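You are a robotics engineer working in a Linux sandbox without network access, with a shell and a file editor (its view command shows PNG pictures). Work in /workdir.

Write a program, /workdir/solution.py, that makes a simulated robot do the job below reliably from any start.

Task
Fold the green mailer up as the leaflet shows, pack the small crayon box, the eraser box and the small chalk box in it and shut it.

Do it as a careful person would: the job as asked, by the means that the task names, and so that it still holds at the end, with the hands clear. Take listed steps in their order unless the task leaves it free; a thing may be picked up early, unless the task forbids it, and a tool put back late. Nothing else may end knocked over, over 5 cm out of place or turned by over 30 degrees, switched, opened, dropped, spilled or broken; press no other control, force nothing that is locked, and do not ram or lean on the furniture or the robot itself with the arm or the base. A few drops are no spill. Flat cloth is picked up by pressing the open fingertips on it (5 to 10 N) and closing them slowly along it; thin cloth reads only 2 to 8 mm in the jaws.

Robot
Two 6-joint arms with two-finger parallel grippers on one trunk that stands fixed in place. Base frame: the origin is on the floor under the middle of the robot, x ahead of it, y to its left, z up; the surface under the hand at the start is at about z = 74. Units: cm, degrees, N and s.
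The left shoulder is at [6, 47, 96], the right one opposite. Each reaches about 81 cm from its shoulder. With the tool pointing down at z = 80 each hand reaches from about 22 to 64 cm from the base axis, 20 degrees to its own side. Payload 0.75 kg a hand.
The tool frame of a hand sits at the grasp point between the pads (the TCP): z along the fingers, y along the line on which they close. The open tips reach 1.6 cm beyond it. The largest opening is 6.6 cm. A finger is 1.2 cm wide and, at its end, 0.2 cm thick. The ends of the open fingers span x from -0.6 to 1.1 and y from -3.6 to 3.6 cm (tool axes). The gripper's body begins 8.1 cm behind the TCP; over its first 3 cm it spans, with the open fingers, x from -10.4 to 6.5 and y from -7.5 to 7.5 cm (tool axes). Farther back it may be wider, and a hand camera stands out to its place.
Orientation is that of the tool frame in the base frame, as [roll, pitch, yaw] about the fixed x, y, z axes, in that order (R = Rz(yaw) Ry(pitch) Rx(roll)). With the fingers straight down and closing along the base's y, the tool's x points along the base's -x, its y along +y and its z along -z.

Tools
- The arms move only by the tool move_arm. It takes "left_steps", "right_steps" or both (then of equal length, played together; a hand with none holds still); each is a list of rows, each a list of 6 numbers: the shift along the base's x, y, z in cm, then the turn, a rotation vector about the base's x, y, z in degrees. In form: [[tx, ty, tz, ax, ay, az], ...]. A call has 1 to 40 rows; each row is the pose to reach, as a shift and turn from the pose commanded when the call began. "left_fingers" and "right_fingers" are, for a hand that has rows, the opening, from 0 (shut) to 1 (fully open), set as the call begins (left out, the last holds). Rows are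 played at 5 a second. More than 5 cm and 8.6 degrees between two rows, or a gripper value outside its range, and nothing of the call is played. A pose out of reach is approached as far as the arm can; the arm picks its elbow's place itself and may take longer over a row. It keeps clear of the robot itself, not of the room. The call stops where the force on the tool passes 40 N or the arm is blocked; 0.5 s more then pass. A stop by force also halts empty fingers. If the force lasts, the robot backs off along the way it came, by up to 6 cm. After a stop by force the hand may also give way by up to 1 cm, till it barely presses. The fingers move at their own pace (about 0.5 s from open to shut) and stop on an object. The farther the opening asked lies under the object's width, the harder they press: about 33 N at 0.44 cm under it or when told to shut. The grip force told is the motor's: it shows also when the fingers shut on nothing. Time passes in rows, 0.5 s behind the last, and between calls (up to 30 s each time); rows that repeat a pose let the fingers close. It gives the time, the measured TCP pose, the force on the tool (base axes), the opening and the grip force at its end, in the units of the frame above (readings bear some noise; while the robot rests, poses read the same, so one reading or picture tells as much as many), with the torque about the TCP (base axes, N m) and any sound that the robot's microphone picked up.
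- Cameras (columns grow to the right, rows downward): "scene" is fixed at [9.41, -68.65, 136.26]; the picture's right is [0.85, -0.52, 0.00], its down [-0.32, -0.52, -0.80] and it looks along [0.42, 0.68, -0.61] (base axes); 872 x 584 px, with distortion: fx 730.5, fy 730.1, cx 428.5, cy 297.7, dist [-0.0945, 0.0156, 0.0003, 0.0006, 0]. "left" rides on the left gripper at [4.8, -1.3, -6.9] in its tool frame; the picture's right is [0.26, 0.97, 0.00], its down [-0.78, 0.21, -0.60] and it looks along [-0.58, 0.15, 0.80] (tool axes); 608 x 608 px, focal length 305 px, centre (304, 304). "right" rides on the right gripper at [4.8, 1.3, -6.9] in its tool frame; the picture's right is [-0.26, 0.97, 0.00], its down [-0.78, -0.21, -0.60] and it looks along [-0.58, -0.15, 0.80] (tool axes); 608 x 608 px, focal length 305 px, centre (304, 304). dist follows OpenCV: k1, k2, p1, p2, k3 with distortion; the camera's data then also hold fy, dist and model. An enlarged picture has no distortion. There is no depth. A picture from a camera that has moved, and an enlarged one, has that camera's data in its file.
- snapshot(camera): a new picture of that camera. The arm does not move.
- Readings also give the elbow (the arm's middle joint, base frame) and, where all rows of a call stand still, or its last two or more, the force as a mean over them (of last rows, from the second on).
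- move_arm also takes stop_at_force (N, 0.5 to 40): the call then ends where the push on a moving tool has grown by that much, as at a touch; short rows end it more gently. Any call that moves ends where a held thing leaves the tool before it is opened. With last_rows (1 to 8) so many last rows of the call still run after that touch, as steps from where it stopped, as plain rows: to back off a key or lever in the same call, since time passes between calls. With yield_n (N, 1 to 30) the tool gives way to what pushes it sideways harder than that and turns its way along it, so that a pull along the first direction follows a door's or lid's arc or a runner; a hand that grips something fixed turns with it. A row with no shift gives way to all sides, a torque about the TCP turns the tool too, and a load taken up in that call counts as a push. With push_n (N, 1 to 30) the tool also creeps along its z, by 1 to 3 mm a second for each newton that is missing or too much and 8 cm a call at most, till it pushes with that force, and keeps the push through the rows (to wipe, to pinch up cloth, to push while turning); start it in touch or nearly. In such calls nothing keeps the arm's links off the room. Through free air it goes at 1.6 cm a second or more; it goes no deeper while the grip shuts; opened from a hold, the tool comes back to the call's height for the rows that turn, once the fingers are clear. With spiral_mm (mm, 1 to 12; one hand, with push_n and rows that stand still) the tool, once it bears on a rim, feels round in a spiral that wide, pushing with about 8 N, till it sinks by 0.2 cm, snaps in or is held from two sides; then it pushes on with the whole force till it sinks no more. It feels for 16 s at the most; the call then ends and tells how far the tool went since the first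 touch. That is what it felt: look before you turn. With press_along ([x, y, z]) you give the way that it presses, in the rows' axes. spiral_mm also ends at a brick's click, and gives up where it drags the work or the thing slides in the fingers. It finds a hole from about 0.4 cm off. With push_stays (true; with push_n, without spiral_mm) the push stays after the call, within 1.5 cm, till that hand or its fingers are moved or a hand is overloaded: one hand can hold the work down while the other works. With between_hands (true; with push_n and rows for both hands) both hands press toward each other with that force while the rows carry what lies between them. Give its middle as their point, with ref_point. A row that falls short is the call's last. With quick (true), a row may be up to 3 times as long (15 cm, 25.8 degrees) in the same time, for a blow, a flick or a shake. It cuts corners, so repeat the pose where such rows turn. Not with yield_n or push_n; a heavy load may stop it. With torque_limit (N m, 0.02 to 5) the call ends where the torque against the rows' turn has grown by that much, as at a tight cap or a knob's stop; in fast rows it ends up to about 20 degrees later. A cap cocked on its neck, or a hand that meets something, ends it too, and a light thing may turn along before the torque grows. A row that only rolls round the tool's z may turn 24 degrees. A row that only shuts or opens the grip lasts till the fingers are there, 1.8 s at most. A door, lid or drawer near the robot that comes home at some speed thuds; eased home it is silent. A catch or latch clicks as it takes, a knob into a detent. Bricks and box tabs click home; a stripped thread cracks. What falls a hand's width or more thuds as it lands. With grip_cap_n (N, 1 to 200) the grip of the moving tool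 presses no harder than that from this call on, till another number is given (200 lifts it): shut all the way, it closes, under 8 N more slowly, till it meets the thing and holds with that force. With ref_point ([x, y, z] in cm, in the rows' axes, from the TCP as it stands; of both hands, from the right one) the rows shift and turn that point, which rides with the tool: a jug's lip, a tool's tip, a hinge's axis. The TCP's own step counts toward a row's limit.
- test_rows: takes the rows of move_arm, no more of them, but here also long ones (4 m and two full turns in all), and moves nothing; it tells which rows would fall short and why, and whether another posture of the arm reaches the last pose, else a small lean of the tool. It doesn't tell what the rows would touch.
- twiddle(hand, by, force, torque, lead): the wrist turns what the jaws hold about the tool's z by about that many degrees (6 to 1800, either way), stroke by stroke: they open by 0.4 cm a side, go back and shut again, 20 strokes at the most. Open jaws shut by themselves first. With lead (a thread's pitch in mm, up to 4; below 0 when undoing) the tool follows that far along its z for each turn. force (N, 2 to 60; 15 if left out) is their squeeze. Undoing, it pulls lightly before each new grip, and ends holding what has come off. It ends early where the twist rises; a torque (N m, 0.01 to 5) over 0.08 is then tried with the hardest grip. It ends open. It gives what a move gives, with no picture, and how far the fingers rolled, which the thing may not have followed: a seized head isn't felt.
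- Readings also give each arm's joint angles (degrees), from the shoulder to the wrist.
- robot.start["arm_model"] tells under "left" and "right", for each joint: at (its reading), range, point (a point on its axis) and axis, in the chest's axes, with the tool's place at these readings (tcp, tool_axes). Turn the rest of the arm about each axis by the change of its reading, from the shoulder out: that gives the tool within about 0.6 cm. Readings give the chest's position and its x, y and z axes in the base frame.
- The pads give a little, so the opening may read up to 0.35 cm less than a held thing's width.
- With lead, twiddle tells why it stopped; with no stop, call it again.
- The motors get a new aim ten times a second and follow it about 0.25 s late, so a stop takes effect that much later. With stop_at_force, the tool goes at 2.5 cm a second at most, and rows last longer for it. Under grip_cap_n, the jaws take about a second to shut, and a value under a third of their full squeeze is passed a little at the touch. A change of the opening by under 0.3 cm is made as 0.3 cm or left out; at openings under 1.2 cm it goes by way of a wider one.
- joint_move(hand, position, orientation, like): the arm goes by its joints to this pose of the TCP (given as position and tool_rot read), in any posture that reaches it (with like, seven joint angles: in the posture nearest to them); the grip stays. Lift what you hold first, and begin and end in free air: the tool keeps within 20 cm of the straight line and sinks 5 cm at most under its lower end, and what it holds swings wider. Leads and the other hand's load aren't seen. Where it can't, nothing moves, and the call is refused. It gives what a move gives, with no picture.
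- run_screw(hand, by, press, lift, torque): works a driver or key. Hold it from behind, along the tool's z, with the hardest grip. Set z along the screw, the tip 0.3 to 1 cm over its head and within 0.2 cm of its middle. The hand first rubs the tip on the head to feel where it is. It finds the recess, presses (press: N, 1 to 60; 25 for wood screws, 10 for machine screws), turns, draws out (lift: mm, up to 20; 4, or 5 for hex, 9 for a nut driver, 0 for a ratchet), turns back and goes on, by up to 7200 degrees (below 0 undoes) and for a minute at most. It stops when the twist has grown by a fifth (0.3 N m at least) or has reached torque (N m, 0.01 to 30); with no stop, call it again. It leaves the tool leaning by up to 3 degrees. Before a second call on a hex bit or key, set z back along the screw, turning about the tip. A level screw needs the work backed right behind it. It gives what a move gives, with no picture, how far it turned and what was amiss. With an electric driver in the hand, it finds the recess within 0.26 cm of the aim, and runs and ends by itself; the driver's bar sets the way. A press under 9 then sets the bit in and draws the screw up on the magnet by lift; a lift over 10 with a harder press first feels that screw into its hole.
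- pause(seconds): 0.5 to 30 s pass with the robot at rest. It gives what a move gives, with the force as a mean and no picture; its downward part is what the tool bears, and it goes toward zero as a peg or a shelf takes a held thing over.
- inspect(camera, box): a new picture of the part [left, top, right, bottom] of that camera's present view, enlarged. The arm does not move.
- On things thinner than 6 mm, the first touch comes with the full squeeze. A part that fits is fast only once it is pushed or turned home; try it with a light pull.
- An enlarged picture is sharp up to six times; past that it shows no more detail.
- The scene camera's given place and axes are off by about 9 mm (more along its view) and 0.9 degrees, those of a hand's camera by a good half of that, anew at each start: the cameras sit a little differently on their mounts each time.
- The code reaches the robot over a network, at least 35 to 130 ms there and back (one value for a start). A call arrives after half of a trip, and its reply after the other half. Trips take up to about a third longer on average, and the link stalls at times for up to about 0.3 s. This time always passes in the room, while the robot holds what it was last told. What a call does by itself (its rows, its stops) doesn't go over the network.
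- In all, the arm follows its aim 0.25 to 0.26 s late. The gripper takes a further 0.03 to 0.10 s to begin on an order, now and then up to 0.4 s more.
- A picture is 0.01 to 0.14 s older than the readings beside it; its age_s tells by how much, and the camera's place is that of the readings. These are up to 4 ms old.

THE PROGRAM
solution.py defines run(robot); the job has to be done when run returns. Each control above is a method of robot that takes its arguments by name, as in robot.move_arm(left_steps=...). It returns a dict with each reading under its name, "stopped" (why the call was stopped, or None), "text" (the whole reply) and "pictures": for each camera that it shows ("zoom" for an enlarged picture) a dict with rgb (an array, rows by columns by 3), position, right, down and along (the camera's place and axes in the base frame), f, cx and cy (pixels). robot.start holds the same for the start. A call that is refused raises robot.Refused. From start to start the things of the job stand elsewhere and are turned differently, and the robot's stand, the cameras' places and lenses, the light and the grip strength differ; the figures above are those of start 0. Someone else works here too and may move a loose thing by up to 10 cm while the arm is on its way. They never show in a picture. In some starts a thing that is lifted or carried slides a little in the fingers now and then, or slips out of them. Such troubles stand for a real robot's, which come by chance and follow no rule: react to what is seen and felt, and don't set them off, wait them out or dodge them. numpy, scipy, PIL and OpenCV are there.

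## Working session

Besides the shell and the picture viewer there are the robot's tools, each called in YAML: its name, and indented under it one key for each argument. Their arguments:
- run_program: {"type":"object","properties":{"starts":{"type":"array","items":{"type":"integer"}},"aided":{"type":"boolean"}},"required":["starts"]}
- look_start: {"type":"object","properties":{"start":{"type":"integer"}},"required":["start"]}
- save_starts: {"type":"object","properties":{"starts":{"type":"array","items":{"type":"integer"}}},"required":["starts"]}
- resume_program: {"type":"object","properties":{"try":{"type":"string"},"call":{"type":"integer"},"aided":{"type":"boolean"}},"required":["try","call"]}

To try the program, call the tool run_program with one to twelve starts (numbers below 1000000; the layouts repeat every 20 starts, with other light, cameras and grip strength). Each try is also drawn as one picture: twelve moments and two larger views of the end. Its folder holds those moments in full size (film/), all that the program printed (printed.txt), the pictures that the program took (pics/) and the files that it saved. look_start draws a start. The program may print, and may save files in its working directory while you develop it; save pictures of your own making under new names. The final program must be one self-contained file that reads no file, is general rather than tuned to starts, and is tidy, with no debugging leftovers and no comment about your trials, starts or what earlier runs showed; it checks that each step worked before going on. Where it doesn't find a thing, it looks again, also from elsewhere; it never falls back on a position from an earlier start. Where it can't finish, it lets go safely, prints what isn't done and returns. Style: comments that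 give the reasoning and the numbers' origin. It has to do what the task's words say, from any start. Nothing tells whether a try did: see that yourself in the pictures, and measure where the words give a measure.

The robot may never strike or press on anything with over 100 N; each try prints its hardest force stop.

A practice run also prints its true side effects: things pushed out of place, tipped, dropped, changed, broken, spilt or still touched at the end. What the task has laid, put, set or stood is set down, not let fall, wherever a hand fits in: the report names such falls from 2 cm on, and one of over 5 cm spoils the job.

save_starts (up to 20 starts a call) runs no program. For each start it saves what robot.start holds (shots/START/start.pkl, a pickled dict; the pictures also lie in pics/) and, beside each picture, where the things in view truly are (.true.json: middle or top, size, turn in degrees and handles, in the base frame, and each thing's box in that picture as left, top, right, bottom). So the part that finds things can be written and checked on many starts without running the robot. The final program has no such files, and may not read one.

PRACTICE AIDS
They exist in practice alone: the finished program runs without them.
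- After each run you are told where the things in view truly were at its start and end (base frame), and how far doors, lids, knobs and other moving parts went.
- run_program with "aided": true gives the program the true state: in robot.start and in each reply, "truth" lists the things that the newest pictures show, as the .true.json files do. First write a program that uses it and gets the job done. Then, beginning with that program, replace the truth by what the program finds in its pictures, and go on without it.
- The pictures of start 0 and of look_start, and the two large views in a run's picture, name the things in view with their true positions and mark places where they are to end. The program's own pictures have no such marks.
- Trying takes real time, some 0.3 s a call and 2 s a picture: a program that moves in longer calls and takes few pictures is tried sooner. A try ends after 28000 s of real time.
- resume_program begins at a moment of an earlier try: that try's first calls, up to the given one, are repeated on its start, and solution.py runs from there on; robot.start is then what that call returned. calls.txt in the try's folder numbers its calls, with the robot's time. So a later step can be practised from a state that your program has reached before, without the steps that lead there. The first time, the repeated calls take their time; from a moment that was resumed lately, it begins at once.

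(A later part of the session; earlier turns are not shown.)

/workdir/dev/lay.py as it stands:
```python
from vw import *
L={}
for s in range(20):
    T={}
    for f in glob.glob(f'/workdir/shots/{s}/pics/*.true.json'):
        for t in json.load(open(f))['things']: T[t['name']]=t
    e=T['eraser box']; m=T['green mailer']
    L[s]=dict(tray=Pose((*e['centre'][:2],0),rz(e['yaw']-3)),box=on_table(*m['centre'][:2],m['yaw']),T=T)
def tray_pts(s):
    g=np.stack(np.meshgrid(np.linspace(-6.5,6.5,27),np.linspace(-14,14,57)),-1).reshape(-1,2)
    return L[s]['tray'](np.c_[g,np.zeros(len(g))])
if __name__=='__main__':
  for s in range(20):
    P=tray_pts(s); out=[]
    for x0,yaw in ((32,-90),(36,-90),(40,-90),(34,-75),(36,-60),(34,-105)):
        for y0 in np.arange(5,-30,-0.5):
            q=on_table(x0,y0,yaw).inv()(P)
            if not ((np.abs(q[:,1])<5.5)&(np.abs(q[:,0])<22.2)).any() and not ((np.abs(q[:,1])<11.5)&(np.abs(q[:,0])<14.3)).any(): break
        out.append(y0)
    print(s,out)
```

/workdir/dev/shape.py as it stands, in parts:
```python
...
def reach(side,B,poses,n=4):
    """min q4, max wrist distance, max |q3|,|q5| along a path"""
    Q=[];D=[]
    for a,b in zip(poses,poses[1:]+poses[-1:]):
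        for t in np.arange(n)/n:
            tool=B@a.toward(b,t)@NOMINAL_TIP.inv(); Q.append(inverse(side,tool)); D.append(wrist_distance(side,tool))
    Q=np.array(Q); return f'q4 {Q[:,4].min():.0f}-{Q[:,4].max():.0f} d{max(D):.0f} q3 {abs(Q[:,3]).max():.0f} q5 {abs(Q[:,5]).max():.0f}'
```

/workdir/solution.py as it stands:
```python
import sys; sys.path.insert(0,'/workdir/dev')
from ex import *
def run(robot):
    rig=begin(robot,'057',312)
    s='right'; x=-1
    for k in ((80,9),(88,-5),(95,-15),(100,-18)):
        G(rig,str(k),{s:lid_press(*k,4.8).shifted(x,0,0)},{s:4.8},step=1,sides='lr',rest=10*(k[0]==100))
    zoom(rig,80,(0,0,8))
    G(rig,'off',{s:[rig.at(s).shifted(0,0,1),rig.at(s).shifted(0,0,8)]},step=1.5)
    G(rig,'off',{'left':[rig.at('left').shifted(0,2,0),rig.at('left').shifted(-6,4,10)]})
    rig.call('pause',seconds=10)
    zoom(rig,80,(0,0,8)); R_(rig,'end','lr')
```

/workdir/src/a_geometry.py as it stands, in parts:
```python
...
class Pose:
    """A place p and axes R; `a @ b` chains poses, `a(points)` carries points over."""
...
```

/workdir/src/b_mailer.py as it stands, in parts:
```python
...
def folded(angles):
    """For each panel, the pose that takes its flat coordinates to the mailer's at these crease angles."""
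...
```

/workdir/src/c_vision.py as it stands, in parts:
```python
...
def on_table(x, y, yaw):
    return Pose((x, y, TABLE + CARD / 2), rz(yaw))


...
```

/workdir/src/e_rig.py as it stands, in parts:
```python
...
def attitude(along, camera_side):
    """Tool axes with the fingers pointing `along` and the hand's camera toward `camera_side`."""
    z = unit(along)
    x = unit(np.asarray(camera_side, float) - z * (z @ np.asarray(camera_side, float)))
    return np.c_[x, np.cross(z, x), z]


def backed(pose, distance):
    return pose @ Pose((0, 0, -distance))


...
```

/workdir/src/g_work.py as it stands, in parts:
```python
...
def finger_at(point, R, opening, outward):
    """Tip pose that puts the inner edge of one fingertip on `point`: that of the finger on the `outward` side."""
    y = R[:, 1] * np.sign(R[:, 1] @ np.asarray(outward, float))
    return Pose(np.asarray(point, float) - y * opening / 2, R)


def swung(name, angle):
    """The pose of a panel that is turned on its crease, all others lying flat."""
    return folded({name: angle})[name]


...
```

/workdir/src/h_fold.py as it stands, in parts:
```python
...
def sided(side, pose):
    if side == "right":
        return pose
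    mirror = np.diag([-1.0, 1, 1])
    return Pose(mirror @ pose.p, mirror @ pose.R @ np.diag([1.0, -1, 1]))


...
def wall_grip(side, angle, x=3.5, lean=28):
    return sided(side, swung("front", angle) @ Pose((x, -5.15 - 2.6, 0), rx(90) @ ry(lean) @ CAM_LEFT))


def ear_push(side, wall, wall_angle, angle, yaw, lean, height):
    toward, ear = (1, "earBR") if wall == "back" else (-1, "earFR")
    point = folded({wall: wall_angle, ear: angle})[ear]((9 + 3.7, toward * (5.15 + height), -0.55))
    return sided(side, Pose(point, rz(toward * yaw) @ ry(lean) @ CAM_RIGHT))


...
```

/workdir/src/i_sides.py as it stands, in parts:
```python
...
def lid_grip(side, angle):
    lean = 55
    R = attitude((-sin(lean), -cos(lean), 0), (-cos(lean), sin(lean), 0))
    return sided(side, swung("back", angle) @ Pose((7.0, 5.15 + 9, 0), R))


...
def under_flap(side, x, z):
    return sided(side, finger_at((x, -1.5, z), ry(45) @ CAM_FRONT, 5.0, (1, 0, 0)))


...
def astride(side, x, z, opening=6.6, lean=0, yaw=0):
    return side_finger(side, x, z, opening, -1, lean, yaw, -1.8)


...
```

```bash
cd /workdir; cat runs/056*/solution.py; dev/lg 210 043; dev/lg 200 048; dev/lg 200 050;  dev/ls 170 055; cat dev/vw.py
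```

```text
import sys; sys.path.insert(0,'/workdir/dev')
from ex import *
def run(robot):
    rig=begin(robot,'055',306)
    s='right'
    rig.angles.update(tuck=57,lid=1)
    rig.look([s],{'lid':3,'tuck':8,'wingR':6,'wingL':6})
    t0=rig.angles['tuck']; x=-1
    c=lambda *a: cage(*a).shifted(x,0,0)
    first=c(0,t0-15,-12)
    G(rig,'pre',{s:[rig.at(s).shifted(0,0,4)]+rig.swing(s,rig.at(s).shifted(0,0,4),first.shifted(0,0,4))+[first]},{s:CAGE},free=True)
    for k in ((0,t0+10,-12),(0,90,-12),(3,105,-12),(15,114,-8),(30,116,0),(45,116,12),(58,116,26),(66,113,34),(72,110,40)):
        G(rig,str(k),{s:c(*k)},step=1,sides='lr')
        if k[0] in (15,45,58,66,72): zoom(rig,80,(0,0,8))
    G(rig,'off',{s:[rig.at(s),backed(rig.at(s),7)]},{s:6},step=1.5,free=True)
    zoom(rig,80,(0,0,8)); R_(rig,'end','lr')
043_start2
[184] look 215 316 moved [0.11 0.16] 0.30 to [36.63 -13.92] -87.63 {'front': (84, (0.4)), 'back': (75, (0.2))}
[186] shut l e[0.1 -0.1 0] t0 F[4 5 -0] w0.2 g33 (35.8, -13.8, 74.2, -88.0, 0) back=79 lid=3 earFL=78 earBL=74
[187] upright l e[0.1 0.2 0.6] t1 F[4 5 -0] w0.2 g33 (36.1, -14.0, 74.2, -88.0, 1) back=88 lid=3 earFL=78 earBL=74
[189] look 161 269 moved [0.17 -0.21] 0.25 to [36.43 -14.1] -87.38 {'front': (85, (0.3)), 'back': (89, (0.5)), 'lid': (-1, (2.1))}
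[190] tilt l e[0 0.1 0.2] t0 F[3 3 -3] w0.2 g33 | r e[0.1 0.2 0.1] t0 F[-1 -3 2] w4.97 g0 (36.2, -13.7, 75.6, -87.0, 9) back=89 lid=2 earFL=78 earBL=74 outerL=8
[192] level l e[0.1 0.3 0.6] t1 F[-5 -2 5] w0.2 g33 | r e[0 -0 -0.2] t1 F[1 2 -4] w4.99 g0 (36.3, -14.0, 74.3, -88.0, 1) back=89 lid=3 earFL=78 earBL=74 earFR=77 earBR=76 outerR=16 topR=8 innerR=7
[194] over l e[0.2 0.2 0.6] t1 F[-4 -2 4] w0.2 g33 | r e[-0 0.2 0.1] t1 F[2 -2 3] w4.97 g0 (36.2, -14.0, 74.1, -87.0, 0) front=80 back=88 lid=4 earBL=74 earFR=90 earBR=90 outerR=90 topR=63 innerR=33
[195] raised r e[0 0 0] t0 F[0 2 -1] w4.97 g0 (36.2, -14.0, 74.1, -87.0, 0) back=88 lid=4 earFL=78 earBL=74 outerR=50 topR=34 innerR=16
[197] look 56 201 moved [0.45 0.11] -0.06 to [36.56 -14.55] -87.43 {'front': (81, (1.1)), 'outerR': (51, (0.4)), 'topR': (45, (1.3))}
[198] 5.2 r e[-0.1 0.2 0.2] t1 F[-2 1 3] w6.57 g1 (36.2, -14.1, 74.1, -87.0, 0) front=79 lid=4 earFL=78 earBL=74 earFR=88 earBR=89 outerR=86 topR=75 innerR=29
[199] 3.9 r e[-0.1 0.1 0.1] t0 F[-1 0 4] w3.89 g0 (36.2, -14.3, 74.1, -87.0, 0) front=81 lid=3 earFL=78 earBL=74 earFR=89 earBR=89 outerR=87 topR=77 innerR=57
[200] 2.4 r e[-0.3 0.2 0.2] t1 F[-2 1 4] w2.41 g0 (36.2, -14.2, 74.1, -87.0, 0) front=82 lid=3 earFL=78 earBL=74 earFR=89 earBR=89 outerR=89 topR=82 innerR=72
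[201] shut r e[-0.5 0.2 0.4] t1 F[-1 -1 11] w1.66 g9 (36.2, -14.2, 74.1, -87.0, 0) front=82 lid=3 earFL=78 earBL=74 earFR=89 earBR=89 outerR=89 topR=81 innerR=87
[202] drag r e[-0.5 0.5 0.6] t1 F[-0 -2 15] w1.66 g10 (36.2, -14.2, 74.1, -87.0, 0) front=82 lid=3 earFL=78 earBL=74 earFR=89 earBR=89 outerR=89 topR=78 innerR=93
[203] open r e[-0.2 0.1 -0.1] t0 F[-2 1 -3] w2.97 g0 (36.2, -14.3, 74.2, -87.0, 0) front=82 lid=2 earFL=78 earBL=74 earFR=89 earBR=89 outerR=89 topR=74 innerR=89
[205] out r e[0 0 0] t0 F[-2 3 -1] w2.95 g0 (36.0, -14.4, 74.2, -88.0, 0) back=89 lid=3 earFL=78 earBL=74 earFR=79 outerR=50 topR=44 innerR=49
048_start2
[236] carried r e[0.2 0.4 0.3] t0 F[3 -4 6] w0.22 g33 (36.5, -10.0, 74.2, -90.0, 0) lid=3 earFL=84 outerL=48 topL=42 innerL=2 earBR=89 outerR=90 topR=79 innerR=100
[236] [37.03 -10.18 74.14] -90.26
[238] 5.2 l e[0.2 0.2 0.2] t0 F[1 1 3] w6.59 g0 (36.6, -9.9, 74.1, -90.0, 0) lid=3 earFL=89 outerL=85 topL=95 innerL=9 earBR=89 outerR=90 topR=79 innerR=100
[239] 3.9 l e[0.1 0.4 0.6] t1 F[-7 -3 4] w3.91 g1 (36.5, -9.6, 74.1, -90.0, 0) front=88 lid=3 earFL=90 outerL=90 topL=100 innerL=34 earBR=89 outerR=90 topR=79 innerR=100
[240] 2.4 l e[-0.2 0.4 0.2] t0 F[-1 0 -2] w2.14 g2 (36.6, -9.8, 74.2, -90.0, 0) front=88 lid=3 earFL=89 outerL=89 topL=98 innerL=59 earBR=89 outerR=90 topR=79 innerR=100
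[241] shut l e[-0.2 0.3 -0.2] t0 F[7 5 -3] w1.53 g23 (36.6, -9.5, 74.5, -90.0, 2) lid=3 earFL=89 outerL=89 topL=83 innerL=84 earBR=89 outerR=90 topR=79 innerR=100
[242] drag l e[0 0.5 2] t1 F[-6 -4 22] w1.48 g22 (36.7, -9.8, 74.1, -90.0, 0) lid=2 earFL=90 outerL=90 topL=77 innerL=91 earBR=89 outerR=90 topR=79 innerR=100
[243] open l e[-0.4 0.3 -0.4] t1 F[0 1 -5] w1.91 g5 (36.5, -9.5, 74.5, -90.0, 2) front=88 lid=4 earFL=89 outerL=89 topL=82 innerL=85 earBR=89 outerR=90 topR=79 innerR=100
[244] shut l e[-0.6 0.2 -0.9] t1 F[6 4 -6] w0.85 g25 (36.4, -9.4, 74.8, -90.0, 4) front=88 lid=4 earFL=90 outerL=90 topL=70 innerL=110 earBR=90 outerR=90 topR=79 innerR=100
[245] drag l e[-0.3 0.4 0.7] t0 F[-6 -3 11] w0.83 g24 (36.7, -9.8, 74.1, -90.0, 0) front=88 lid=2 earFL=90 outerL=90 topL=71 innerL=109 earBR=90 outerR=90 topR=79 innerR=100
[246] open l e[-0.1 0.4 0] t0 F[1 2 -3] w1.85 g1 (36.7, -9.8, 74.2, -90.0, 0) front=88 lid=2 earFL=90 outerL=90 topL=76 innerL=103 earBR=90 outerR=90 topR=79 innerR=100
[247] shut l e[-0.5 0.2 -0.5] t1 F[7 5 -5] w0.85 g24 (36.6, -9.6, 74.5, -89.0, 2) lid=2 earFL=90 outerL=90 topL=76 innerL=104 earBR=90 outerR=90 topR=79 innerR=100
[248] drag l e[-0.1 0.5 1.6] t0 F[-13 -8 20] w0.85 g24 (36.9, -10.0, 74.1, -90.0, 0) lid=2 earFL=90 outerL=90 topL=78 innerL=103 earBR=90 outerR=90 topR=79 innerR=100
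[249] open l e[-0 0.3 0.1] t0 F[0 1 -2] w1.85 g0 (36.9, -9.9, 74.1, -90.0, 0) front=88 lid=2 earFL=90 outerL=90 topL=78 innerL=101 earBR=90 outerR=90 topR=79 innerR=100
[251] out l e[0 0 0] t0 F[5 2 -2] w2.95 g0 (36.9, -9.9, 74.1, -90.0, 0) back=90 lid=2 earFL=89 topL=78 earFR=89 earBR=90 outerR=90 topR=79 innerR=100
050_start2
[252] pre l e[0 0 0] t0 F[-4 -2 0] w0.0 g26 (36.9, -9.8, 74.1, -90.0, 0) lid=2 earFL=89 earBL=90 outerL=90 topL=78 innerL=101 earBR=90 outerR=90 topR=79 innerR=100
[253] above l e[0 0 0] t0 F[-3 -2 3] w0.0 g25 (36.9, -9.8, 74.1, -90.0, 0) lid=2 earFL=89 earBL=90 outerL=90 topL=78 innerL=101 earBR=90 outerR=90 topR=79 innerR=100
[254] NOTE heard: click
[254] z5.4 l e[0.1 0 0.1] t0 F[0 0 3] w0.0 g26 (36.9, -9.8, 74.1, -90.0, 0) lid=2 earFL=89 earBL=89 outerL=90 topL=80 innerL=99 earBR=90 outerR=90 topR=79 innerR=100
[255] z4.9 l e[0.3 0.1 0.5] t1 F[-2 -3 5] w0.0 g26 (36.9, -9.8, 74.1, -90.0, 0) lid=2 earFL=90 earBL=90 outerL=90 topL=81 innerL=99 earBR=90 outerR=90 topR=79 innerR=100
[256] z4.4 l e[0.4 0.1 0.9] t1 F[-6 -5 9] w0.0 g26 (36.9, -9.8, 74.1, -90.0, 0) lid=2 earFL=90 earBL=90 outerL=90 topL=89 innerL=90 earBR=90 outerR=90 topR=79 innerR=100
[257] z3.9 l e[0.6 0.2 1.3] t1 F[-8 -5 13] w0.0 g26 (36.9, -9.8, 74.1, -90.0, 0) lid=2 earFL=90 earBL=90 outerL=90 topL=94 innerL=85 earBR=90 outerR=90 topR=79 innerR=100
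[258] up l e[0 0 0] t0 F[3 3 -3] w0.0 g26 (36.8, -9.7, 74.1, -90.0, 0) lid=2 earFL=89 earBL=89 outerL=90 topL=94 innerL=85 earBR=90 outerR=90 topR=79 innerR=100
[259] end l e[0 0 0] t0 F[3 3 -3] w0.0 g26 | r e[-0.2 0.5 0.3] t1 F[1 -1 3] w0.22 g34 (36.8, -9.7, 74.1, -90.0, 0) lid=2 earFL=89 earBL=89 outerL=90 topL=94 innerL=85 earBR=90 outerR=90 topR=79 innerR
055_start2
[261] carried r e[-0.2 0.5 0.3] t1 F[-0 4 0] w0.22 g33 (33.9, -9.5, 74.2, -102.0, 0) lid=2
[264] look 267 655 moved [-0.35 -0.06] 2.33 to [34.11 -9.64] -99.81 {'lid': (-2, (0.3)), 'tuck': (7, (0.5))}
[267] tuck held l e[-0.1 -0 0] t0 F[0 2 -2] w0.0 g26 | r e[-0.1 0.1 0.3] t1 F[-0 1 3] w0.18 g32 (34.1, -9.7, 74.2, -100.0, 0)
[269] push l e[-0.5 0.8 0.3] t1 F[2 7 -2] w0.0 g25 | r e[-0.2 -0.1 0.3] t0 F[1 0 4] w0.2 g33 (33.4, -9.8, 74.2, -97.0, 0) wingL=12
[270] push l e[-0.7 1 0.5] t1 F[0 6 0] w0.0 g26 | r e[-0.2 -0.2 0.3] t1 F[1 -1 4] w0.2 g33 (33.4, -9.8, 74.1, -97.0, 0) wingL=51
[271] push l e[-0.2 0.4 0.3] t0 F[1 4 -1] w0.0 g26 | r e[-0.2 -0.1 0.3] t1 F[1 1 3] w0.2 g33 (33.6, -9.7, 74.2, -98.0, 0) wingL=100
[272] push l e[-0 0.2 0.3] t0 F[-5 -4 1] w0.0 g26 | r e[-0.2 -0.1 0.3] t0 F[1 -1 3] w0.18 g33 (33.7, -9.7, 74.2, -100.0, 0) wingL=127
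[273] pushed l e[0.2 -0.1 0.4] t0 F[-4 -4 1] w0.0 g26 | r e[-0.1 -0 0.4] t1 F[0 0 3] w0.18 g33 (33.9, -9.6, 74.2, -101.0, 0) wingL=155
[275] back l e[0 0 0] t0 F[3 2 -2] w0.0 g26 | r e[-0.1 -0 0.4] t1 F[-0 -0 3] w0.18 g33 (33.9, -9.6, 74.2, -100.0, 0) wingL=90
[277] look 363 572 moved [0.09 0.17] -0.72 to [34.26 -9.76] -100.53 {'lid': (0, (0.3)), 'tuck': (0, (0.6))}
[280] tuck held l e[0.1 0 0.4] t0 F[-0 0 3] w0.18 g33 | r e[-0 0.1 0.3] t1 F[-0 -0 4] w0.2 g33 (34.0, -9.7, 74.2, -101.0, 0) wingL=90
[282] carried l e[0 0.2 0.4] t0 F[3 2 -1] w0.18 g33 (33.2, -10.8, 74.2, -76.0, 0) tuck=-2 wingL=90
[285] push l e[0.2 -0.5 0.4] t1 F[1 0 -1] w0.2 g33 | r e[0.4 0.3 -0] t0 F[1 7 -1] w0.0 g26 (31.9, -11.0, 74.2, -79.0, 0) wingL=90 wingR=14
[286] push l e[0.1 -0.5 0.4] t1 F[0 0 -1] w0.2 g33 | r e[0.8 0.5 0] t1 F[3 5 -0] w0.0 g26 (31.8, -11.0, 74.1, -79.0, 0) wingL=90 wingR=47
[287] push l e[0.1 -0.5 0.4] t1 F[0 1 0] w0.18 g33 | r e[0.3 0.1 0.1] t0 F[2 4 -1] w0.0 g26 (31.8, -11.1, 74.3, -77.0, 1) wingL=90 wingR=108
[288] push l e[0.1 -0.3 0.4] t0 F[-0 2 -1] w0.18 g32 | r e[0.2 -0.1 -0] t1 F[0 3 -2] w0.0 g26 (32.2, -11.0, 74.2, -76.0, 1) wingL=90 wingR=133
[289] pushed l e[0 -0.2 0.4] t0 F[1 1 -1] w0.18 g33 | r e[-0.1 -0.1 -0.1] t1 F[2 -4 1] w0.0 g25 (32.7, -10.9, 74.2, -75.0, 0) wingL=90 wingR=164
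[291] back l e[-0 -0.2 0.4] t0 F[0 1 -1] w0.18 g33 | r e[0 0 0] t0 F[0 -0 -3] w0.0 g26 (32.6, -10.9, 74.2, -76.0, 0) wingL=90 wingR=96
[293] look 269 623 moved [0.03 -0.31] 1.52 to [32.77 -11.06] -74.36 {'lid': (-1, (0.3)), 'tuck': (1, (0.4))}
[296] tuck held l e[-0 -0.2 0.4] t0 F[1 1 -1] w0.2 g33 | r e[-0.1 0.2 0.3] t1 F[0 1 5] w0.18 g33 (32.7, -10.9, 74.2, -75.0, 0) wingL=90 wingR=96
[298] pre l e[0 0 0] t0 F[-5 -3 1] w0.0 g26 (32.6, -11.0, 74.2, -74.0, 0) wingL=90 wingR=96
[299] stop l e[0 0.1 0] t0 F[8 5 -4] w0.0 g26 | r e[0 0.1 0.3] t1 F[-0 -1 6] w0.18 g33 (32.6, -11.0, 74.2, -74.0, 0) wingL=90 wingR=96
[300] roll l e[0 0.1 0.1] t0 F[6 4 -3] w0.0 g26 | r e[-0 0 0.3] t1 F[0 -0 2] w0.2 g33 (32.7, -11.1, 74.2, -73.0, 1) lid=3 tuck=41 wingL=90 wingR=96
[301] roll l e[0 0.2 0.1] t0 F[7 4 -2] w0.0 g26 | r e[-0.1 0 0.3] t1 F[-1 -4 5] w0.18 g34 (32.8, -11.0, 74.2, -73.0, 0) lid=3 tuck=86 wingL=90 wingR=96
[302] roll l e[-0 0.5 0.2] t1 F[5 5 -3] w0.0 g26 | r e[-0.1 -0.1 0.3] t1 F[1 -6 6] w0.2 g33 (33.0, -10.9, 74.4, -72.0, 2) lid=9 tuck=99 wingL=90 wingR=96
[304] unroll r e[-0.1 0.1 -0.1] t1 F[0 1 -0] w0.18 g33 (32.9, -11.0, 74.2, -72.0, 0) lid=2 tuck=67 wingL=90 wingR=96
[306] end l e[0.1 0.1 0.3] t0 F[4 2 -2] w0.0 g26 | r e[0 0 0] t0 F[0 3 -2] w1.98 g0 (32.9, -11.3, 74.1, -72.0, 0) lid=2 wingL=90 wingR=96
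import sys; sys.path.insert(0,'/workdir/dev')
from dv import *
from f_survey import *
import json
def loadview(path):
    path=path[:-4] if path.endswith('.png') else path
    j=json.load(open(path+'.json')); j['rgb']=cv2.imread(path+'.png')[...,::-1].copy(); return View(j)
def overlay(view,pose,angles,k=1,col=(0,0,255),img=None):
    if img is None: img=cv2.resize(view.rgb[...,::-1].copy(),None,fx=k,fy=k,interpolation=cv2.INTER_CUBIC)
    poses={n:pose@p for n,p in folded(angles).items()}
    S=edge_samples(0.2); P=np.zeros((len(S),3))
    for i,n in enumerate(NAMES):
        m=S[:,0]==i; P[m]=poses[n](np.c_[S[m,1:3],np.zeros(m.sum())])
    vis=(ray_hits(poses,view.pose.p,P-view.pose.p).min(1)>0.99)&view.shows(P)
    for u,v in view.project(P[vis]): cv2.circle(img,(int(round((u+.5)*k-.5)),int(round((v+.5)*k-.5))),1 if k>1 else 0,col,-1)
    return img
```

```bash
cd /workdir; cat > /tmp/l.py <<'E'
from lay import *
for s in range(20):
    T=L[s]['T']; m=T['green mailer']
    print(s,m['centre'][:2],m['yaw'],'|',' '.join(f"{n}:{t['centre'][:2]},{t['yaw']:.0f}" for n,t in T.items() if 'mailer' not in n and 'centre' in t))
print(L[0]['T'].keys())
E
dev/py /tmp/l.py | cut -c1-260
```

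```text
0 [36.0, -18.8] -99.0 | small crayon box:[46.8, 13.6],-129 eraser box:[40.3, 19.3],-129 small chalk box:[34.4, 24.6],-129 supply tray:[40.3, 19.3],-132
1 [39.0, -4.9] -78.0 | small crayon box:[35.2, 31.2],69 eraser box:[43.1, 27.6],69 small chalk box:[50.4, 24.3],69 supply tray:[43.1, 27.6],66
2 [34.3, -12.4] -92.0 | small crayon box:[48.3, 23.2],-99 eraser box:[39.9, 25.0],-99 small chalk box:[32.1, 26.8],-99 supply tray:[39.9, 25.0],-102
3 [36.9, -20.0] -102.0 | small crayon box:[51.8, 23.3],-27 eraser box:[47.4, 15.9],-27 small chalk box:[43.4, 8.9],-27 supply tray:[47.4, 15.9],-30
4 [37.4, -19.4] -102.0 | small crayon box:[39.1, 27.0],3 eraser box:[39.1, 18.4],3 small chalk box:[39.1, 10.4],3 supply tray:[39.1, 18.4],0
5 [39.0, -13.7] -60.0 | small crayon box:[53.8, 33.5],-33 eraser box:[48.7, 26.5],-33 small chalk box:[44.0, 20.1],-33 supply tray:[48.7, 26.5],-36
6 [33.3, -18.8] -76.0 | small crayon box:[49.5, 14.7],-75 eraser box:[41.0, 13.0],-75 small chalk box:[33.2, 11.4],-75
7 [29.5, -10.8] -86.0 | small crayon box:[32.8, 33.5],20 eraser box:[35.3, 25.3],20 small chalk box:[37.7, 17.7],20 supply tray:[35.3, 25.3],17
8 [35.6, -13.8] -86.0 | small crayon box:[48.5, 30.7],-60 eraser box:[40.9, 26.8],-60 small chalk box:[33.8, 23.1],-60 supply tray:[40.9, 26.8],-63
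9 [41.2, -10.5] -123.0 | small crayon box:[38.6, 18.8],101 eraser box:[47.1, 19.9],101 small chalk box:[55.0, 21.0],101
10 [29.9, -20.5] -75.0 | small crayon box:[41.5, 9.4],-133 eraser box:[35.6, 15.6],-133 small chalk box:[30.1, 21.4],-133 supply tray:[35.6, 15.6],-136
11 [37.8, -23.2] -115.0 | small crayon box:[33.3, 10.4],107 eraser box:[41.7, 12.5],107 small chalk box:[49.4, 14.5],107 supply tray:[41.7, 12.5],104
12 [31.9, -16.0] -134.0 | small crayon box:[36.8, 21.9],74 eraser box:[44.9, 19.0],74 small chalk box:[52.4, 16.4],74 supply tray:[44.9, 19.0],71
13 [31.6, -14.7] -111.0 | small crayon box:[39.5, 16.8],119 eraser box:[47.3, 20.6],119 small chalk box:[54.5, 24.1],119
14 [33.2, -15.7] -94.0 | small crayon box:[46.6, 25.6],93 eraser box:[55.2, 25.5],93 small chalk box:[63.2, 25.5],93
15 [39.8, -17.1] -116.0 | small crayon box:[34.6, 22.8],91 eraser box:[43.2, 22.6],91 small chalk box:[51.2, 22.4],91 supply tray:[43.2, 22.6],88
16 [34.5, -13.4] -51.0 | small crayon box:[35.4, 16.0],131 eraser box:[42.1, 21.3],131 small chalk box:[48.4, 26.3],131 supply tray:[42.1, 21.3],128
17 [37.8, -14.5] -95.0 | small crayon box:[51.7, 22.6],-80 eraser box:[43.1, 21.5],-80 small chalk box:[35.2, 20.5],-80 supply tray:[43.1, 21.5],-83
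18 [36.1, -26.6] -58.0 | small crayon box:[44.1, 9.0],-94 eraser box:[35.6, 10.0],-94 small chalk box:[27.6, 10.9],-94 supply tray:[35.6, 10.0],-97
19 [39.3, -16.8] 45.0 | small crayon box:[35.0, 14.8],126 eraser box:[42.2, 19.5],126 small chalk box:[48.9, 23.9],126 supply tray:[42.2, 19.5],123
dict_keys(['green mailer', 'small crayon box', 'green mailer inside', 'eraser box', 'small chalk box', 'supply tray', 'green mailer left inner wall', 'green mailer left wall top', 'green mailer left front ear', 'green mailer left outer wall', 'green mailer fro
```

```bash
cd /workdir; ls old; cat runs/044*/solution.py; dev/lg 190 044; dev/lg 190 045; cat runs/049*/solution.py; dev/lg 190 049
```

```text
src_058
import sys; sys.path.insert(0,'/workdir/dev')
from ex import *
def run(robot):
    rig=begin(robot,'043',200)
    side='right'; work=rig
    def at(x, z, opening=6.6, lean=0, yaw=0):
        return side_finger(side, x, z, opening, -1, lean, yaw, -1.8)
    try:
        G(rig,'shut',{side: at(8.4, 2.8, 0.85)}, {side: 0}, step=1, rest=3, grip_cap_n=200)
        G(rig,'cap',{side: at(8.4, 2.8, 0.85)}, {side: 0}, step=1, rest=3, grip_cap_n=10)
        for z in (2.3,1.8,1.3,0.9):
            G(rig,f'drag {z}',{side: at(8.4, z, 0.85)}, step=1, rest=2)
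        G(rig,'open',{side: at(8.4, 2.0, 0.85)}, {side: 3.0}, step=1, rest=2, grip_cap_n=200)
    except SystemExit as e: log(e)
    log({k:v for k,v in Dev.last.items() if k not in ('text','truth','pictures')}.keys())
044_start2
[201] shut r e[-0 0.2 0] t0 F[-3 3 -2] w0.85 g21 (36.3, -14.2, 74.1, -88.0, 0) front=82 lid=2 earFL=78 earBL=74 earFR=90 earBR=90 outerR=90 topR=69 innerR=111
[202] cap r e[-0 0.2 0] t0 F[-3 3 -2] w0.85 g21 (36.3, -14.2, 74.2, -88.0, 0) front=82 lid=2 earFL=78 earBL=74 earFR=90 earBR=90 outerR=90 topR=69 innerR=111
[203] drag 2.3 r e[-0 0.3 0.5] t0 F[3 -3 14] w0.85 g22 (36.3, -14.2, 74.1, -88.0, 0) front=82 lid=2 earFL=78 earBL=74 earFR=90 earBR=90 outerR=90 topR=69 innerR=111
[204] drag 1.8 r e[-0.1 0.3 1] t1 F[4 -6 23] w0.85 g22 (36.3, -14.2, 74.1, -88.0, 0) front=82 lid=2 earFL=78 earBL=74 earFR=90 earBR=90 outerR=90 topR=71 innerR=109
[205] drag 1.3 r e[-0 0.4 0.5] t1 F[2 -2 15] w0.9 g10 (36.3, -14.2, 74.1, -87.0, 0) front=82 lid=2 earFL=78 earBL=74 earFR=90 earBR=90 outerR=90 topR=76 innerR=104
[206] drag 0.9 r e[-0 0.5 0.5] t1 F[1 -1 12] w0.88 g9 (36.3, -14.2, 74.1, -87.0, 0) front=82 lid=2 earFL=78 earBL=74 earFR=89 earBR=90 outerR=90 topR=77 innerR=104
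[207] open r e[0.2 0.1 -0.1] t0 F[-0 0 -3] w2.99 g0 (36.3, -14.2, 74.1, -87.0, 0) front=82 lid=2 earFL=78 earBL=74 earFR=89 earBR=90 outerR=90 topR=76 innerR=103
[207] dict_keys(['stopped', 'clock', 'left_position', 'left_tool_rot', 'left_force', 'left_mean force', 'left_wrist_torque', 'left_grip_width', 'left_gripper_force', 'left_joint angles', 'le
045_start2
[200] 2.4 r e[-0.3 0.2 0.2] t1 F[-1 1 5] w2.41 g2 (36.2, -14.2, 74.1, -87.0, 0) front=82 lid=3 earFL=78 earBL=74 earFR=89 earBR=89 outerR=89 topR=82 innerR=73
[201] shut r e[-0 0 -0.1] t0 F[-3 2 -3] w0.99 g7 (36.0, -14.3, 74.2, -87.0, 0) front=82 lid=3 earFL=78 earBL=74 earFR=90 earBR=90 outerR=90 topR=70 innerR=108
[202] drag r e[-0 0.4 0.6] t1 F[3 -3 16] w0.86 g13 (36.1, -14.3, 74.1, -87.0, 0) front=82 lid=3 earFL=78 earBL=74 earFR=90 earBR=90 outerR=90 topR=74 innerR=106
[204] open r e[0 0 0] t0 F[0 0 -3] w2.97 g0 (36.1, -14.3, 74.2, -87.0, 0) back=89 lid=2 earFL=78 earBL=74 earFR=89 earBR=90 outerR=90 topR=73 innerR=106
[205] front r e[-0 -0.2 0.1] t0 F[4 -5 3] w0.0 g26 (36.1, -14.3, 74.1, -87.0, 0) front=91 back=89 lid=2 earFL=78 earBL=74 earFR=90 earBR=90 outerR=90 topR=73 innerR=106
[208] shut r e[0.1 -0.2 -0.1] t0 F[-0 -0 1] w0.86 g13 (36.1, -14.4, 74.2, -87.0, 0) front=91 lid=2 earFL=78 earBL=74 earFR=90 earBR=90 outerR=90 topR=73 innerR=107
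[209] drag r e[0 0.1 0.7] t0 F[3 -4 16] w0.88 g14 (36.1, -14.4, 74.1, -87.0, 0) front=91 lid=2 earFL=78 earBL=74 earFR=90 earBR=90 outerR=90 topR=77 innerR=103
[211] open r e[0 0 0] t0 F[1 0 -2] w2.97 g0 (36.1, -14.4, 74.2, -87.0, 0) back=89 lid=2 earFL=78 earBL=74 earFR=90 earBR=90 outerR=90 topR=76 innerR=103
[212] front r e[-0.2 -0.2 0.2] t0 F[3 -3 2] w0.0 g26 (36.1, -14.4, 74.2, -87.0, 0) front=91 back=89 lid=2 earFL=78 earBL=74 earFR=90 earBR=90 outerR=90 topR=76 innerR=103
[215] shut r e[0.1 0 -0] t0 F[-1 -0 1] w0.86 g14 (36.1, -14.4, 74.2, -87.0, 0) front=91 lid=2 earFL=78 earBL=74 earFR=90 earBR=90 outerR=90 topR=77 innerR=104
[216] NOTE heard: click
[216] drag r e[0.1 0.3 0.6] t1 F[4 -3 18] w0.88 g14 (36.1, -14.4, 74.1, -87.0, 0) front=91 lid=2 earFL=78 earBL=74 earFR=90 earBR=90 outerR=90 topR=80 innerR=100
[218] open r e[0 0 0] t0 F[0 -1 -2] w2.97 g0 (36.1, -14.4, 74.2, -87.0, 0) back=90 lid=2 earFL=78 earBL=74 earFR=90 earBR=89 outerR=90 topR=79 innerR=100
[220] out r e[0 0 0] t0 F[-2 3 -1] w2.97 g0 (36.1, -14.4, 74.2, -87.0, 0) back=90 lid=2 earFL=78 earBL=74 earFR=90 outerR=90 topR=79 innerR=100
[224] look 206 315 moved [-0.05 -0.13] 0.11 to [36.43 -14.5] -87.33 {'front': (94, (0.6)), 'back': (90, (0.2))}
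[226] shut r e[-0 0.1 -0.1] t0 F[-0 4 -0] w0.22 g33 (36.4, -14.2, 74.8, -88.0, 6) front=91 back=90 earBL=73 earBR=90 outerR=90 topR=79 innerR=100
[227] upright r e[0 0.4 0.3] t0 F[1 4 0] w0.22 g34 (36.3, -14.2, 74.2, -88.0, 0) front=91 back=90 lid=2 earBL=73 earBR=90 outerR=90 topR=79 innerR=100
[229] look 225 399 moved [-0.15 0.2] -0.30 to [36.62 -14.34] -87.63 {'front': (88, (0.6)), 'back': (90, (0.6)), 'lid': (-1, (2.5))}
[230] tilt l e[0.1 -0 0.1] t0 F[1 1 3] w4.99 g0 | r e[-0.1 0.2 -0.1] t0 F[0 1 2] w0.22 g33 (36.2, -14.3, 75.6, -88.0, 9) back=90 earBR=90 outerR=90 topR=79 innerR=100
[232] level l e[-0 0.1 -0.1] t0 F[-1 -1 -2] w5.0 g0 | r e[0.1 0.3 0.3] t1 F[1 -1 0] w0.22 g32 (36.2, -14.2, 74.3, -88.0, 1) lid=3 earFL=78 earBL=74 outerL=14 topL=10 innerL=9 earBR=89 outerR
[234] over l e[0.1 0.2 0.6] t0 F[-5 -2 3] w4.99 g0 | r e[-0 0.3 0.3] t0 F[1 -0 0] w0.22 g33 (36.0, -14.2, 74.2, -87.0, 0) lid=4 earFL=90 outerL=90 topL=77 innerL=11 earBR=89 outerR=90 topR=7
[235] raised l e[0 0 0] t0 F[3 3 -2] w4.99 g0 (36.1, -14.2, 74.2, -87.0, 0) back=88 lid=3 outerL=49 topL=42 innerL=2 earBR=89 outerR=90 topR=79 innerR=100
[236] carried r e[0.2 0.3 0.3] t0 F[3 -4 5] w0.22 g33 (36.5, -10.0, 74.2, -90.0, 0) lid=3 earFL=84 outerL=48 topL=42 innerL=2 earBR=89 outerR=90 topR=79 innerR=100
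[238] look 129 237 moved [-0.6 -0.19] -0.22 to [36.81 -9.4] -90.22 {'front': (86, (1.0)), 'outerL': (52, (0.3)), 'topL': (39, (1.5))}
[239] 5.2 l e[0.2 0.2 0.4] t1 F[8 4 1] w6.59 g0 (36.6, -9.9, 74.1, -90.0, 0) earFL=89 earBL=89 outerL=84 topL=91 innerL=8 earBR=89 outerR=90 topR=79 innerR=100
[240] 3.9 l e[0.1 0.1 0.3] t0 F[2 1 3] w3.91 g1 (36.6, -9.8, 74.1, -90.0, 0) lid=3 earFL=89 earBL=89 outerL=88 topL=97 innerL=42 earBR=89 outerR=90 topR=79 innerR=100
[241] 2.4 l e[0.3 0.1 0.3] t1 F[7 4 -1] w2.39 g0 (36.6, -9.7, 74.1, -90.0, 0) lid=3 earFL=89 earBL=89 outerL=89 topL=98 innerL=59 earBR=89 outerR=90 topR=79 innerR=100
[242] shut l e[0.4 -0.1 0] t1 F[9 4 -0] w1.85 g12 (36.4, -9.3, 74.2, -90.0, 0) lid=3 earFL=89 earBL=89 outerL=89 topL=97 innerL=63 earBR=89 outerR=90 topR=79 innerR=100
[243] drag l e[0.5 -0 1.8] t1 F[-8 -6 20] w1.84 g13 (36.4, -9.4, 74.1, -90.0, 0) lid=3 earFL=89 earBL=89 outerL=89 topL=97 innerL=63 earBR=89 outerR=90 topR=79 innerR=100
[245] open l e[0 0 0] t0 F[1 1 -1] w3.04 g0 (36.4, -9.3, 74.2, -90.0, 1) earFL=86 earBL=87 outerL=60 topL=64 innerL=36 earBR=89 outerR=90 topR=79 innerR=100
[246] front l e[0.1 -0.3 -0] t0 F[-5 -3 1] w0.0 g23 (36.5, -9.3, 74.2, -91.0, 0) front=90 lid=3 earFL=86 outerL=48 topL=57 innerL=34 earBR=89 outerR=90 topR=79 innerR=100
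[249] shut l e[-0.2 -0.2 -0.3] t1 F[-2 -2 1] w0.22 g14 (36.5, -9.3, 74.2, -91.0, 0) lid=3 earFL=88 earBL=74 outerL=14 topL=56 innerL=34 earBR=89 outerR=90 topR=79 innerR=100 wingR=-2
[250] drag l e[0.1 0 1.3] t0 F[-7 -5 17] w0.23 g15 (36.5, -9.4, 74.1, -91.0, 0) lid=3 earFL=92 earBL=74 outerL=14 topL=56 innerL=34 earBR=89 outerR=90 topR=79 innerR=100
[252] open l e[0 0 0] t0 F[1 -1 -3] w3.04 g0 (36.5, -9.4, 74.2, -90.0, 0) lid=3 earFL=82 earBL=74 outerL=14 innerL=34 earBR=89 outerR=90 topR=79 innerR=100
[253] front l e[-0.1 -0.1 -0.1] t0 F[-7 -4 1] w0.0 g24 (36.5, -9.4, 74.2, -90.0, 0) front=91 lid=3 earFL=82 earBL=74 outerL=14 innerL=34 earBR=89 outerR=90 topR=79 innerR=100
[256] shut l e[-0.2 -0.1 -0.4] t1 F[-1 -1 1] w0.22 g14 (36.5, -9.3, 74.2, -91.0, 0) lid=3 earFL=88 earBL=75 outerL=16 topL=56 innerL=34 earBR=89 outerR=90 topR=79 innerR=100 wingR=-2
[257] drag l e[0.1 0 1.3] t1 F[-6 -5 16] w0.23 g15 (36.6, -9.4, 74.1, -91.0, 0) lid=3 earFL=92 earBL=75 outerL=16 topL=56 innerL=34 earBR=89 outerR=90 topR=79 innerR=100 wingR=-2
[259] open l e[0 0 0] t0 F[-0 1 -2] w3.04 g0 (36.5, -9.5, 74.2, -90.0, 0) lid=3 earFL=82 earBL=75 outerL=16 innerL=34 earBR=89 outerR=90 topR=79 innerR=100 wingR=-2
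[260] front l e[-0.1 -0.1 0.1] t0 F[-7 -4 1] w0.0 g23 (36.6, -9.5, 74.2, -90.0, 0) front=91 lid=3 earFL=82 earBL=75 outerL=16 innerL=34 earBR=89 outerR=90 topR=79 innerR=100 wingR=-2
[264] out l e[0 0 0] t0 F[4 3 -1] w3.01 g0 (36.5, -9.4, 74.2, -90.0, 0) back=89 lid=3 earFL=76 topL=44 innerL=26 earBR=89 outerR=90 topR=79 innerR=100 wingR=-2
import sys; sys.path.insert(0,'/workdir/dev')
from ex import *
def run(robot):
    rig=begin(robot,'048',251)
    rig.box=load('048',250).box
    s='left'
    def P(z,x=7.4): return side_finger(s,x,z,0,-1,50,0,-1.5)
    G(rig,'pre',{s:P(8.5,9)},{s:0},free=True)
    G(rig,'above',{s:P(6.3)},step=1,free=True)
    for z in (5.4,4.9,4.4,3.9):
        G(rig,f'z{z}',{s:P(z)},step=0.5,rest=2)
    G(rig,'up',{s:[P(6.5),P(8.5,9)]},step=1,free=True)
    zoom(rig,70,(-9,1,5)); R_(rig,'end','lr')
049_start2
[252] NOTE left hand out of reach, approached as far as the arm can: row 8 (row 8: joint 6 at its end (1 is at the shoulder); short by 0.4 cm and 3.0 degrees)
[252] pre l e[0 0 0] t0 F[1 0 2] w0.0 g26 (36.9, -9.9, 74.1, -90.0, 0) lid=2 earFL=89 outerL=90 topL=78 innerL=101 earBR=90 outerR=90 topR=79 innerR=100
```

```bash
cd /workdir; cat > /tmp/rs.py <<'E'
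from ex import *
from shape import reach, clear
def earfork(a,e,psi=25,x=11.2,r=2.8,f=1):
    P=folded({'back':a,'earBR':e})['earBR']
    u=vec(cos(psi),sin(psi),0); v=vec(sin(psi),-cos(psi),0)
    return P@Pose((x,5.15+r,0),attitude(-u,f*v))
def fork(a,r=3.6): return swung('front',a)@Pose((4,-5.15-r,0),rx(90)@CAM_RIGHT)
S={}
S['pinch']=('right',[finger_at((4,-4.85,.14),rx(2-t)@CAM_RIGHT,w,(0,1,0)) for t,w in ((0,6.6),(50,5))])
S['fork']=('right',[fork(70),fork(100),fork(148)])
S['earpinch']=('right',[finger_at((8.4,7.6,.14),ry(2-t)@CAM_FRONT,5.3,(-1,0,0)) for t in (0,48)])
S['back1']=('right',[backed(earfork(0,55),5)]+[earfork(*k) for k in ((0,55),(15,45),(30,35),(50,20),(70,5),(90,0),(105,-10))])
S['back2']=('right',[earfork(*k,47,11.3,3,-1) for k in ((55,0),(90,0),(120,-10),(142,-22))])
for s in SIDE:
    S['hold'+s[0]]=(s,[wall_grip(s,84),backed(wall_grip(s,84),7)])
    for wall,(lean,height,path) in EAR_PATHS.items(): S['ear'+wall+s[0]]=(s,[ear_push(s,wall,82,*k,lean,height) for k in path])
    S['lid'+s[0]]=(s,[backed(lid_grip(s,80),9),lid_grip(s,80),lid_grip(s,92)])
    S['raise'+s[0]]=(s,[under_flap(s,24,8),under_flap(s,24.5,2.6),under_flap(s,9.3,10.3),under_flap(s,4.8,5.7)])
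    S['roll'+s[0]]=(s,[astride(s,15,8,6.6,10,-20),astride(s,5.9,4.9,6.6,6),astride(s,6.1,2.2,3.9),astride(s,8.5,.8,.85)])
    S['strip'+s[0]]=(s,[sided(s,Pose((x,-1.5,z),ry(50)@CAM_FRONT)) for x,z in ((9,8.5),(7.4,4.5))])
    S['watch'+s[0]]=(s,[sided(s,Pose((21,0,13),ry(25)@CAM_RIGHT))])
for n,(s,P) in S.items():
    print(n.ljust(11),' | '.join(reach(s,on_table(*B),P) for B in ((33,-20.3,-90),(33,-20.3,-96),(33,-20.3,-84),(35,-10,-90))))
E
dev/py /tmp/rs.py
```

```text
pinch       q4 26-82 d44 q3 24 q5 70 | q4 27-80 d43 q3 27 q5 68 | q4 26-85 d44 q3 20 q5 73 | q4 38-91 d51 q3 29 q5 59
fork        q4 25-99 d50 q3 44 q5 70 | q4 29-96 d49 q3 41 q5 68 | q4 22-102 d51 q3 46 q5 73 | q4 35-110 d57 q3 32 q5 58
earpinch    q4 37-82 d48 q3 32 q5 58 | q4 35-84 d47 q3 29 q5 61 | q4 39-80 d48 q3 35 q5 55 | q4 46-100 d56 q3 29 q5 53
back1       q4 58-79 d47 q3 76 q5 177 | q4 55-75 d44 q3 82 q5 179 | q4 62-84 d49 q3 70 q5 173 | q4 53-79 d50 q3 90 q5 172
back2       q4 42-76 d43 q3 123 q5 77 | q4 40-72 d41 q3 135 q5 76 | q4 43-81 d46 q3 111 q5 79 | q4 34-74 d47 q3 142 q5 87
holdl       q4 40-41 d57 q3 7 q5 154 | q4 41-42 d57 q3 13 q5 144 | q4 40-41 d57 q3 1 q5 165 | q4 25-29 d48 q3 18 q5 138
earbackl    q4 14-48 d56 q3 80 q5 105 | q4 21-59 d58 q3 72 q5 101 | q4 8-40 d53 q3 91 q5 109 | q4 22-51 d50 q3 109 q5 129
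earfrontl   q4 22-41 d56 q3 23 q5 44 | q4 25-45 d56 q3 27 q5 53 | q4 22-37 d55 q3 18 q5 33 | q4 14-30 d48 q3 44 q5 67
lidl        q4 30-45 d55 q3 72 q5 102 | q4 38-54 d58 q3 66 q5 106 | q4 22-37 d53 q3 80 q5 98 | q4 35-52 d50 q3 86 q5 82
raisel      q4 26-31 d55 q3 91 q5 34 | q4 34-38 d56 q3 78 q5 27 | q4 18-26 d55 q3 108 q5 45 | q4 28-36 d48 q3 90 q5 46
rolll       q4 56-92 d64 q3 2 q5 114 | q4 57-92 d64 q3 3 q5 121 | q4 55-92 d64 q3 2 q5 107 | q4 45-69 d56 q3 4 q5 122
stripl      q4 24-25 d51 q3 75 q5 5 | q4 31-33 d52 q3 69 q5 4 | q4 17-18 d50 q3 81 q5 6 | q4 30-31 d43 q3 93 q5 32
watchl      q4 46-46 d47 q3 20 q5 48 | q4 51-51 d49 q3 23 q5 57 | q4 41-41 d46 q3 17 q5 37 | q4 43-43 d41 q3 27 q5 64
holdr       q4 20-28 d23 q3 91 q5 67 | q4 17-22 d23 q3 104 q5 74 | q4 23-32 d24 q3 80 q5 61 | q4 16-22 d32 q3 72 q5 90
earbackr    q4 47-63 d39 q3 100 q5 164 | q4 46-60 d36 q3 111 q5 169 | q4 48-68 d42 q3 90 q5 159 | q4 40-59 d42 q3 111 q5 155
earfrontr   q4 27-33 d26 q3 90 q5 154 | q4 25-29 d25 q3 107 q5 160 | q4 30-36 d28 q3 76 q5 149 | q4 20-28 d33 q3 96 q5 136
lidr        q4 58-75 d37 q3 75 q5 56 | q4 55-71 d34 q3 82 q5 54 | q4 61-79 d41 q3 69 q5 57 | q4 50-67 d40 q3 84 q5 63
raiser      q4 43-64 d28 q3 79 q5 65 | q4 40-61 d25 q3 87 q5 69 | q4 47-67 d32 q3 71 q5 62 | q4 36-54 d34 q3 83 q5 61
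rollr       q4 31-34 d31 q3 15 q5 159 | q4 30-33 d31 q3 14 q5 149 | q4 31-36 d32 q3 15 q5 167 | q4 34-43 d40 q3 11 q5 141
stripr      q4 50-54 d26 q3 82 q5 68 | q4 48-50 d24 q3 91 q5 72 | q4 53-57 d29 q3 73 q5 64 | q4 44-45 d31 q3 93 q5 59
watchr      q4 57-57 d29 q3 30 q5 115 | q4 54-54 d26 q3 31 q5 111 | q4 60-60 d32 q3 29 q5 118 | q4 49-49 d32 q3 33 q5 97
```

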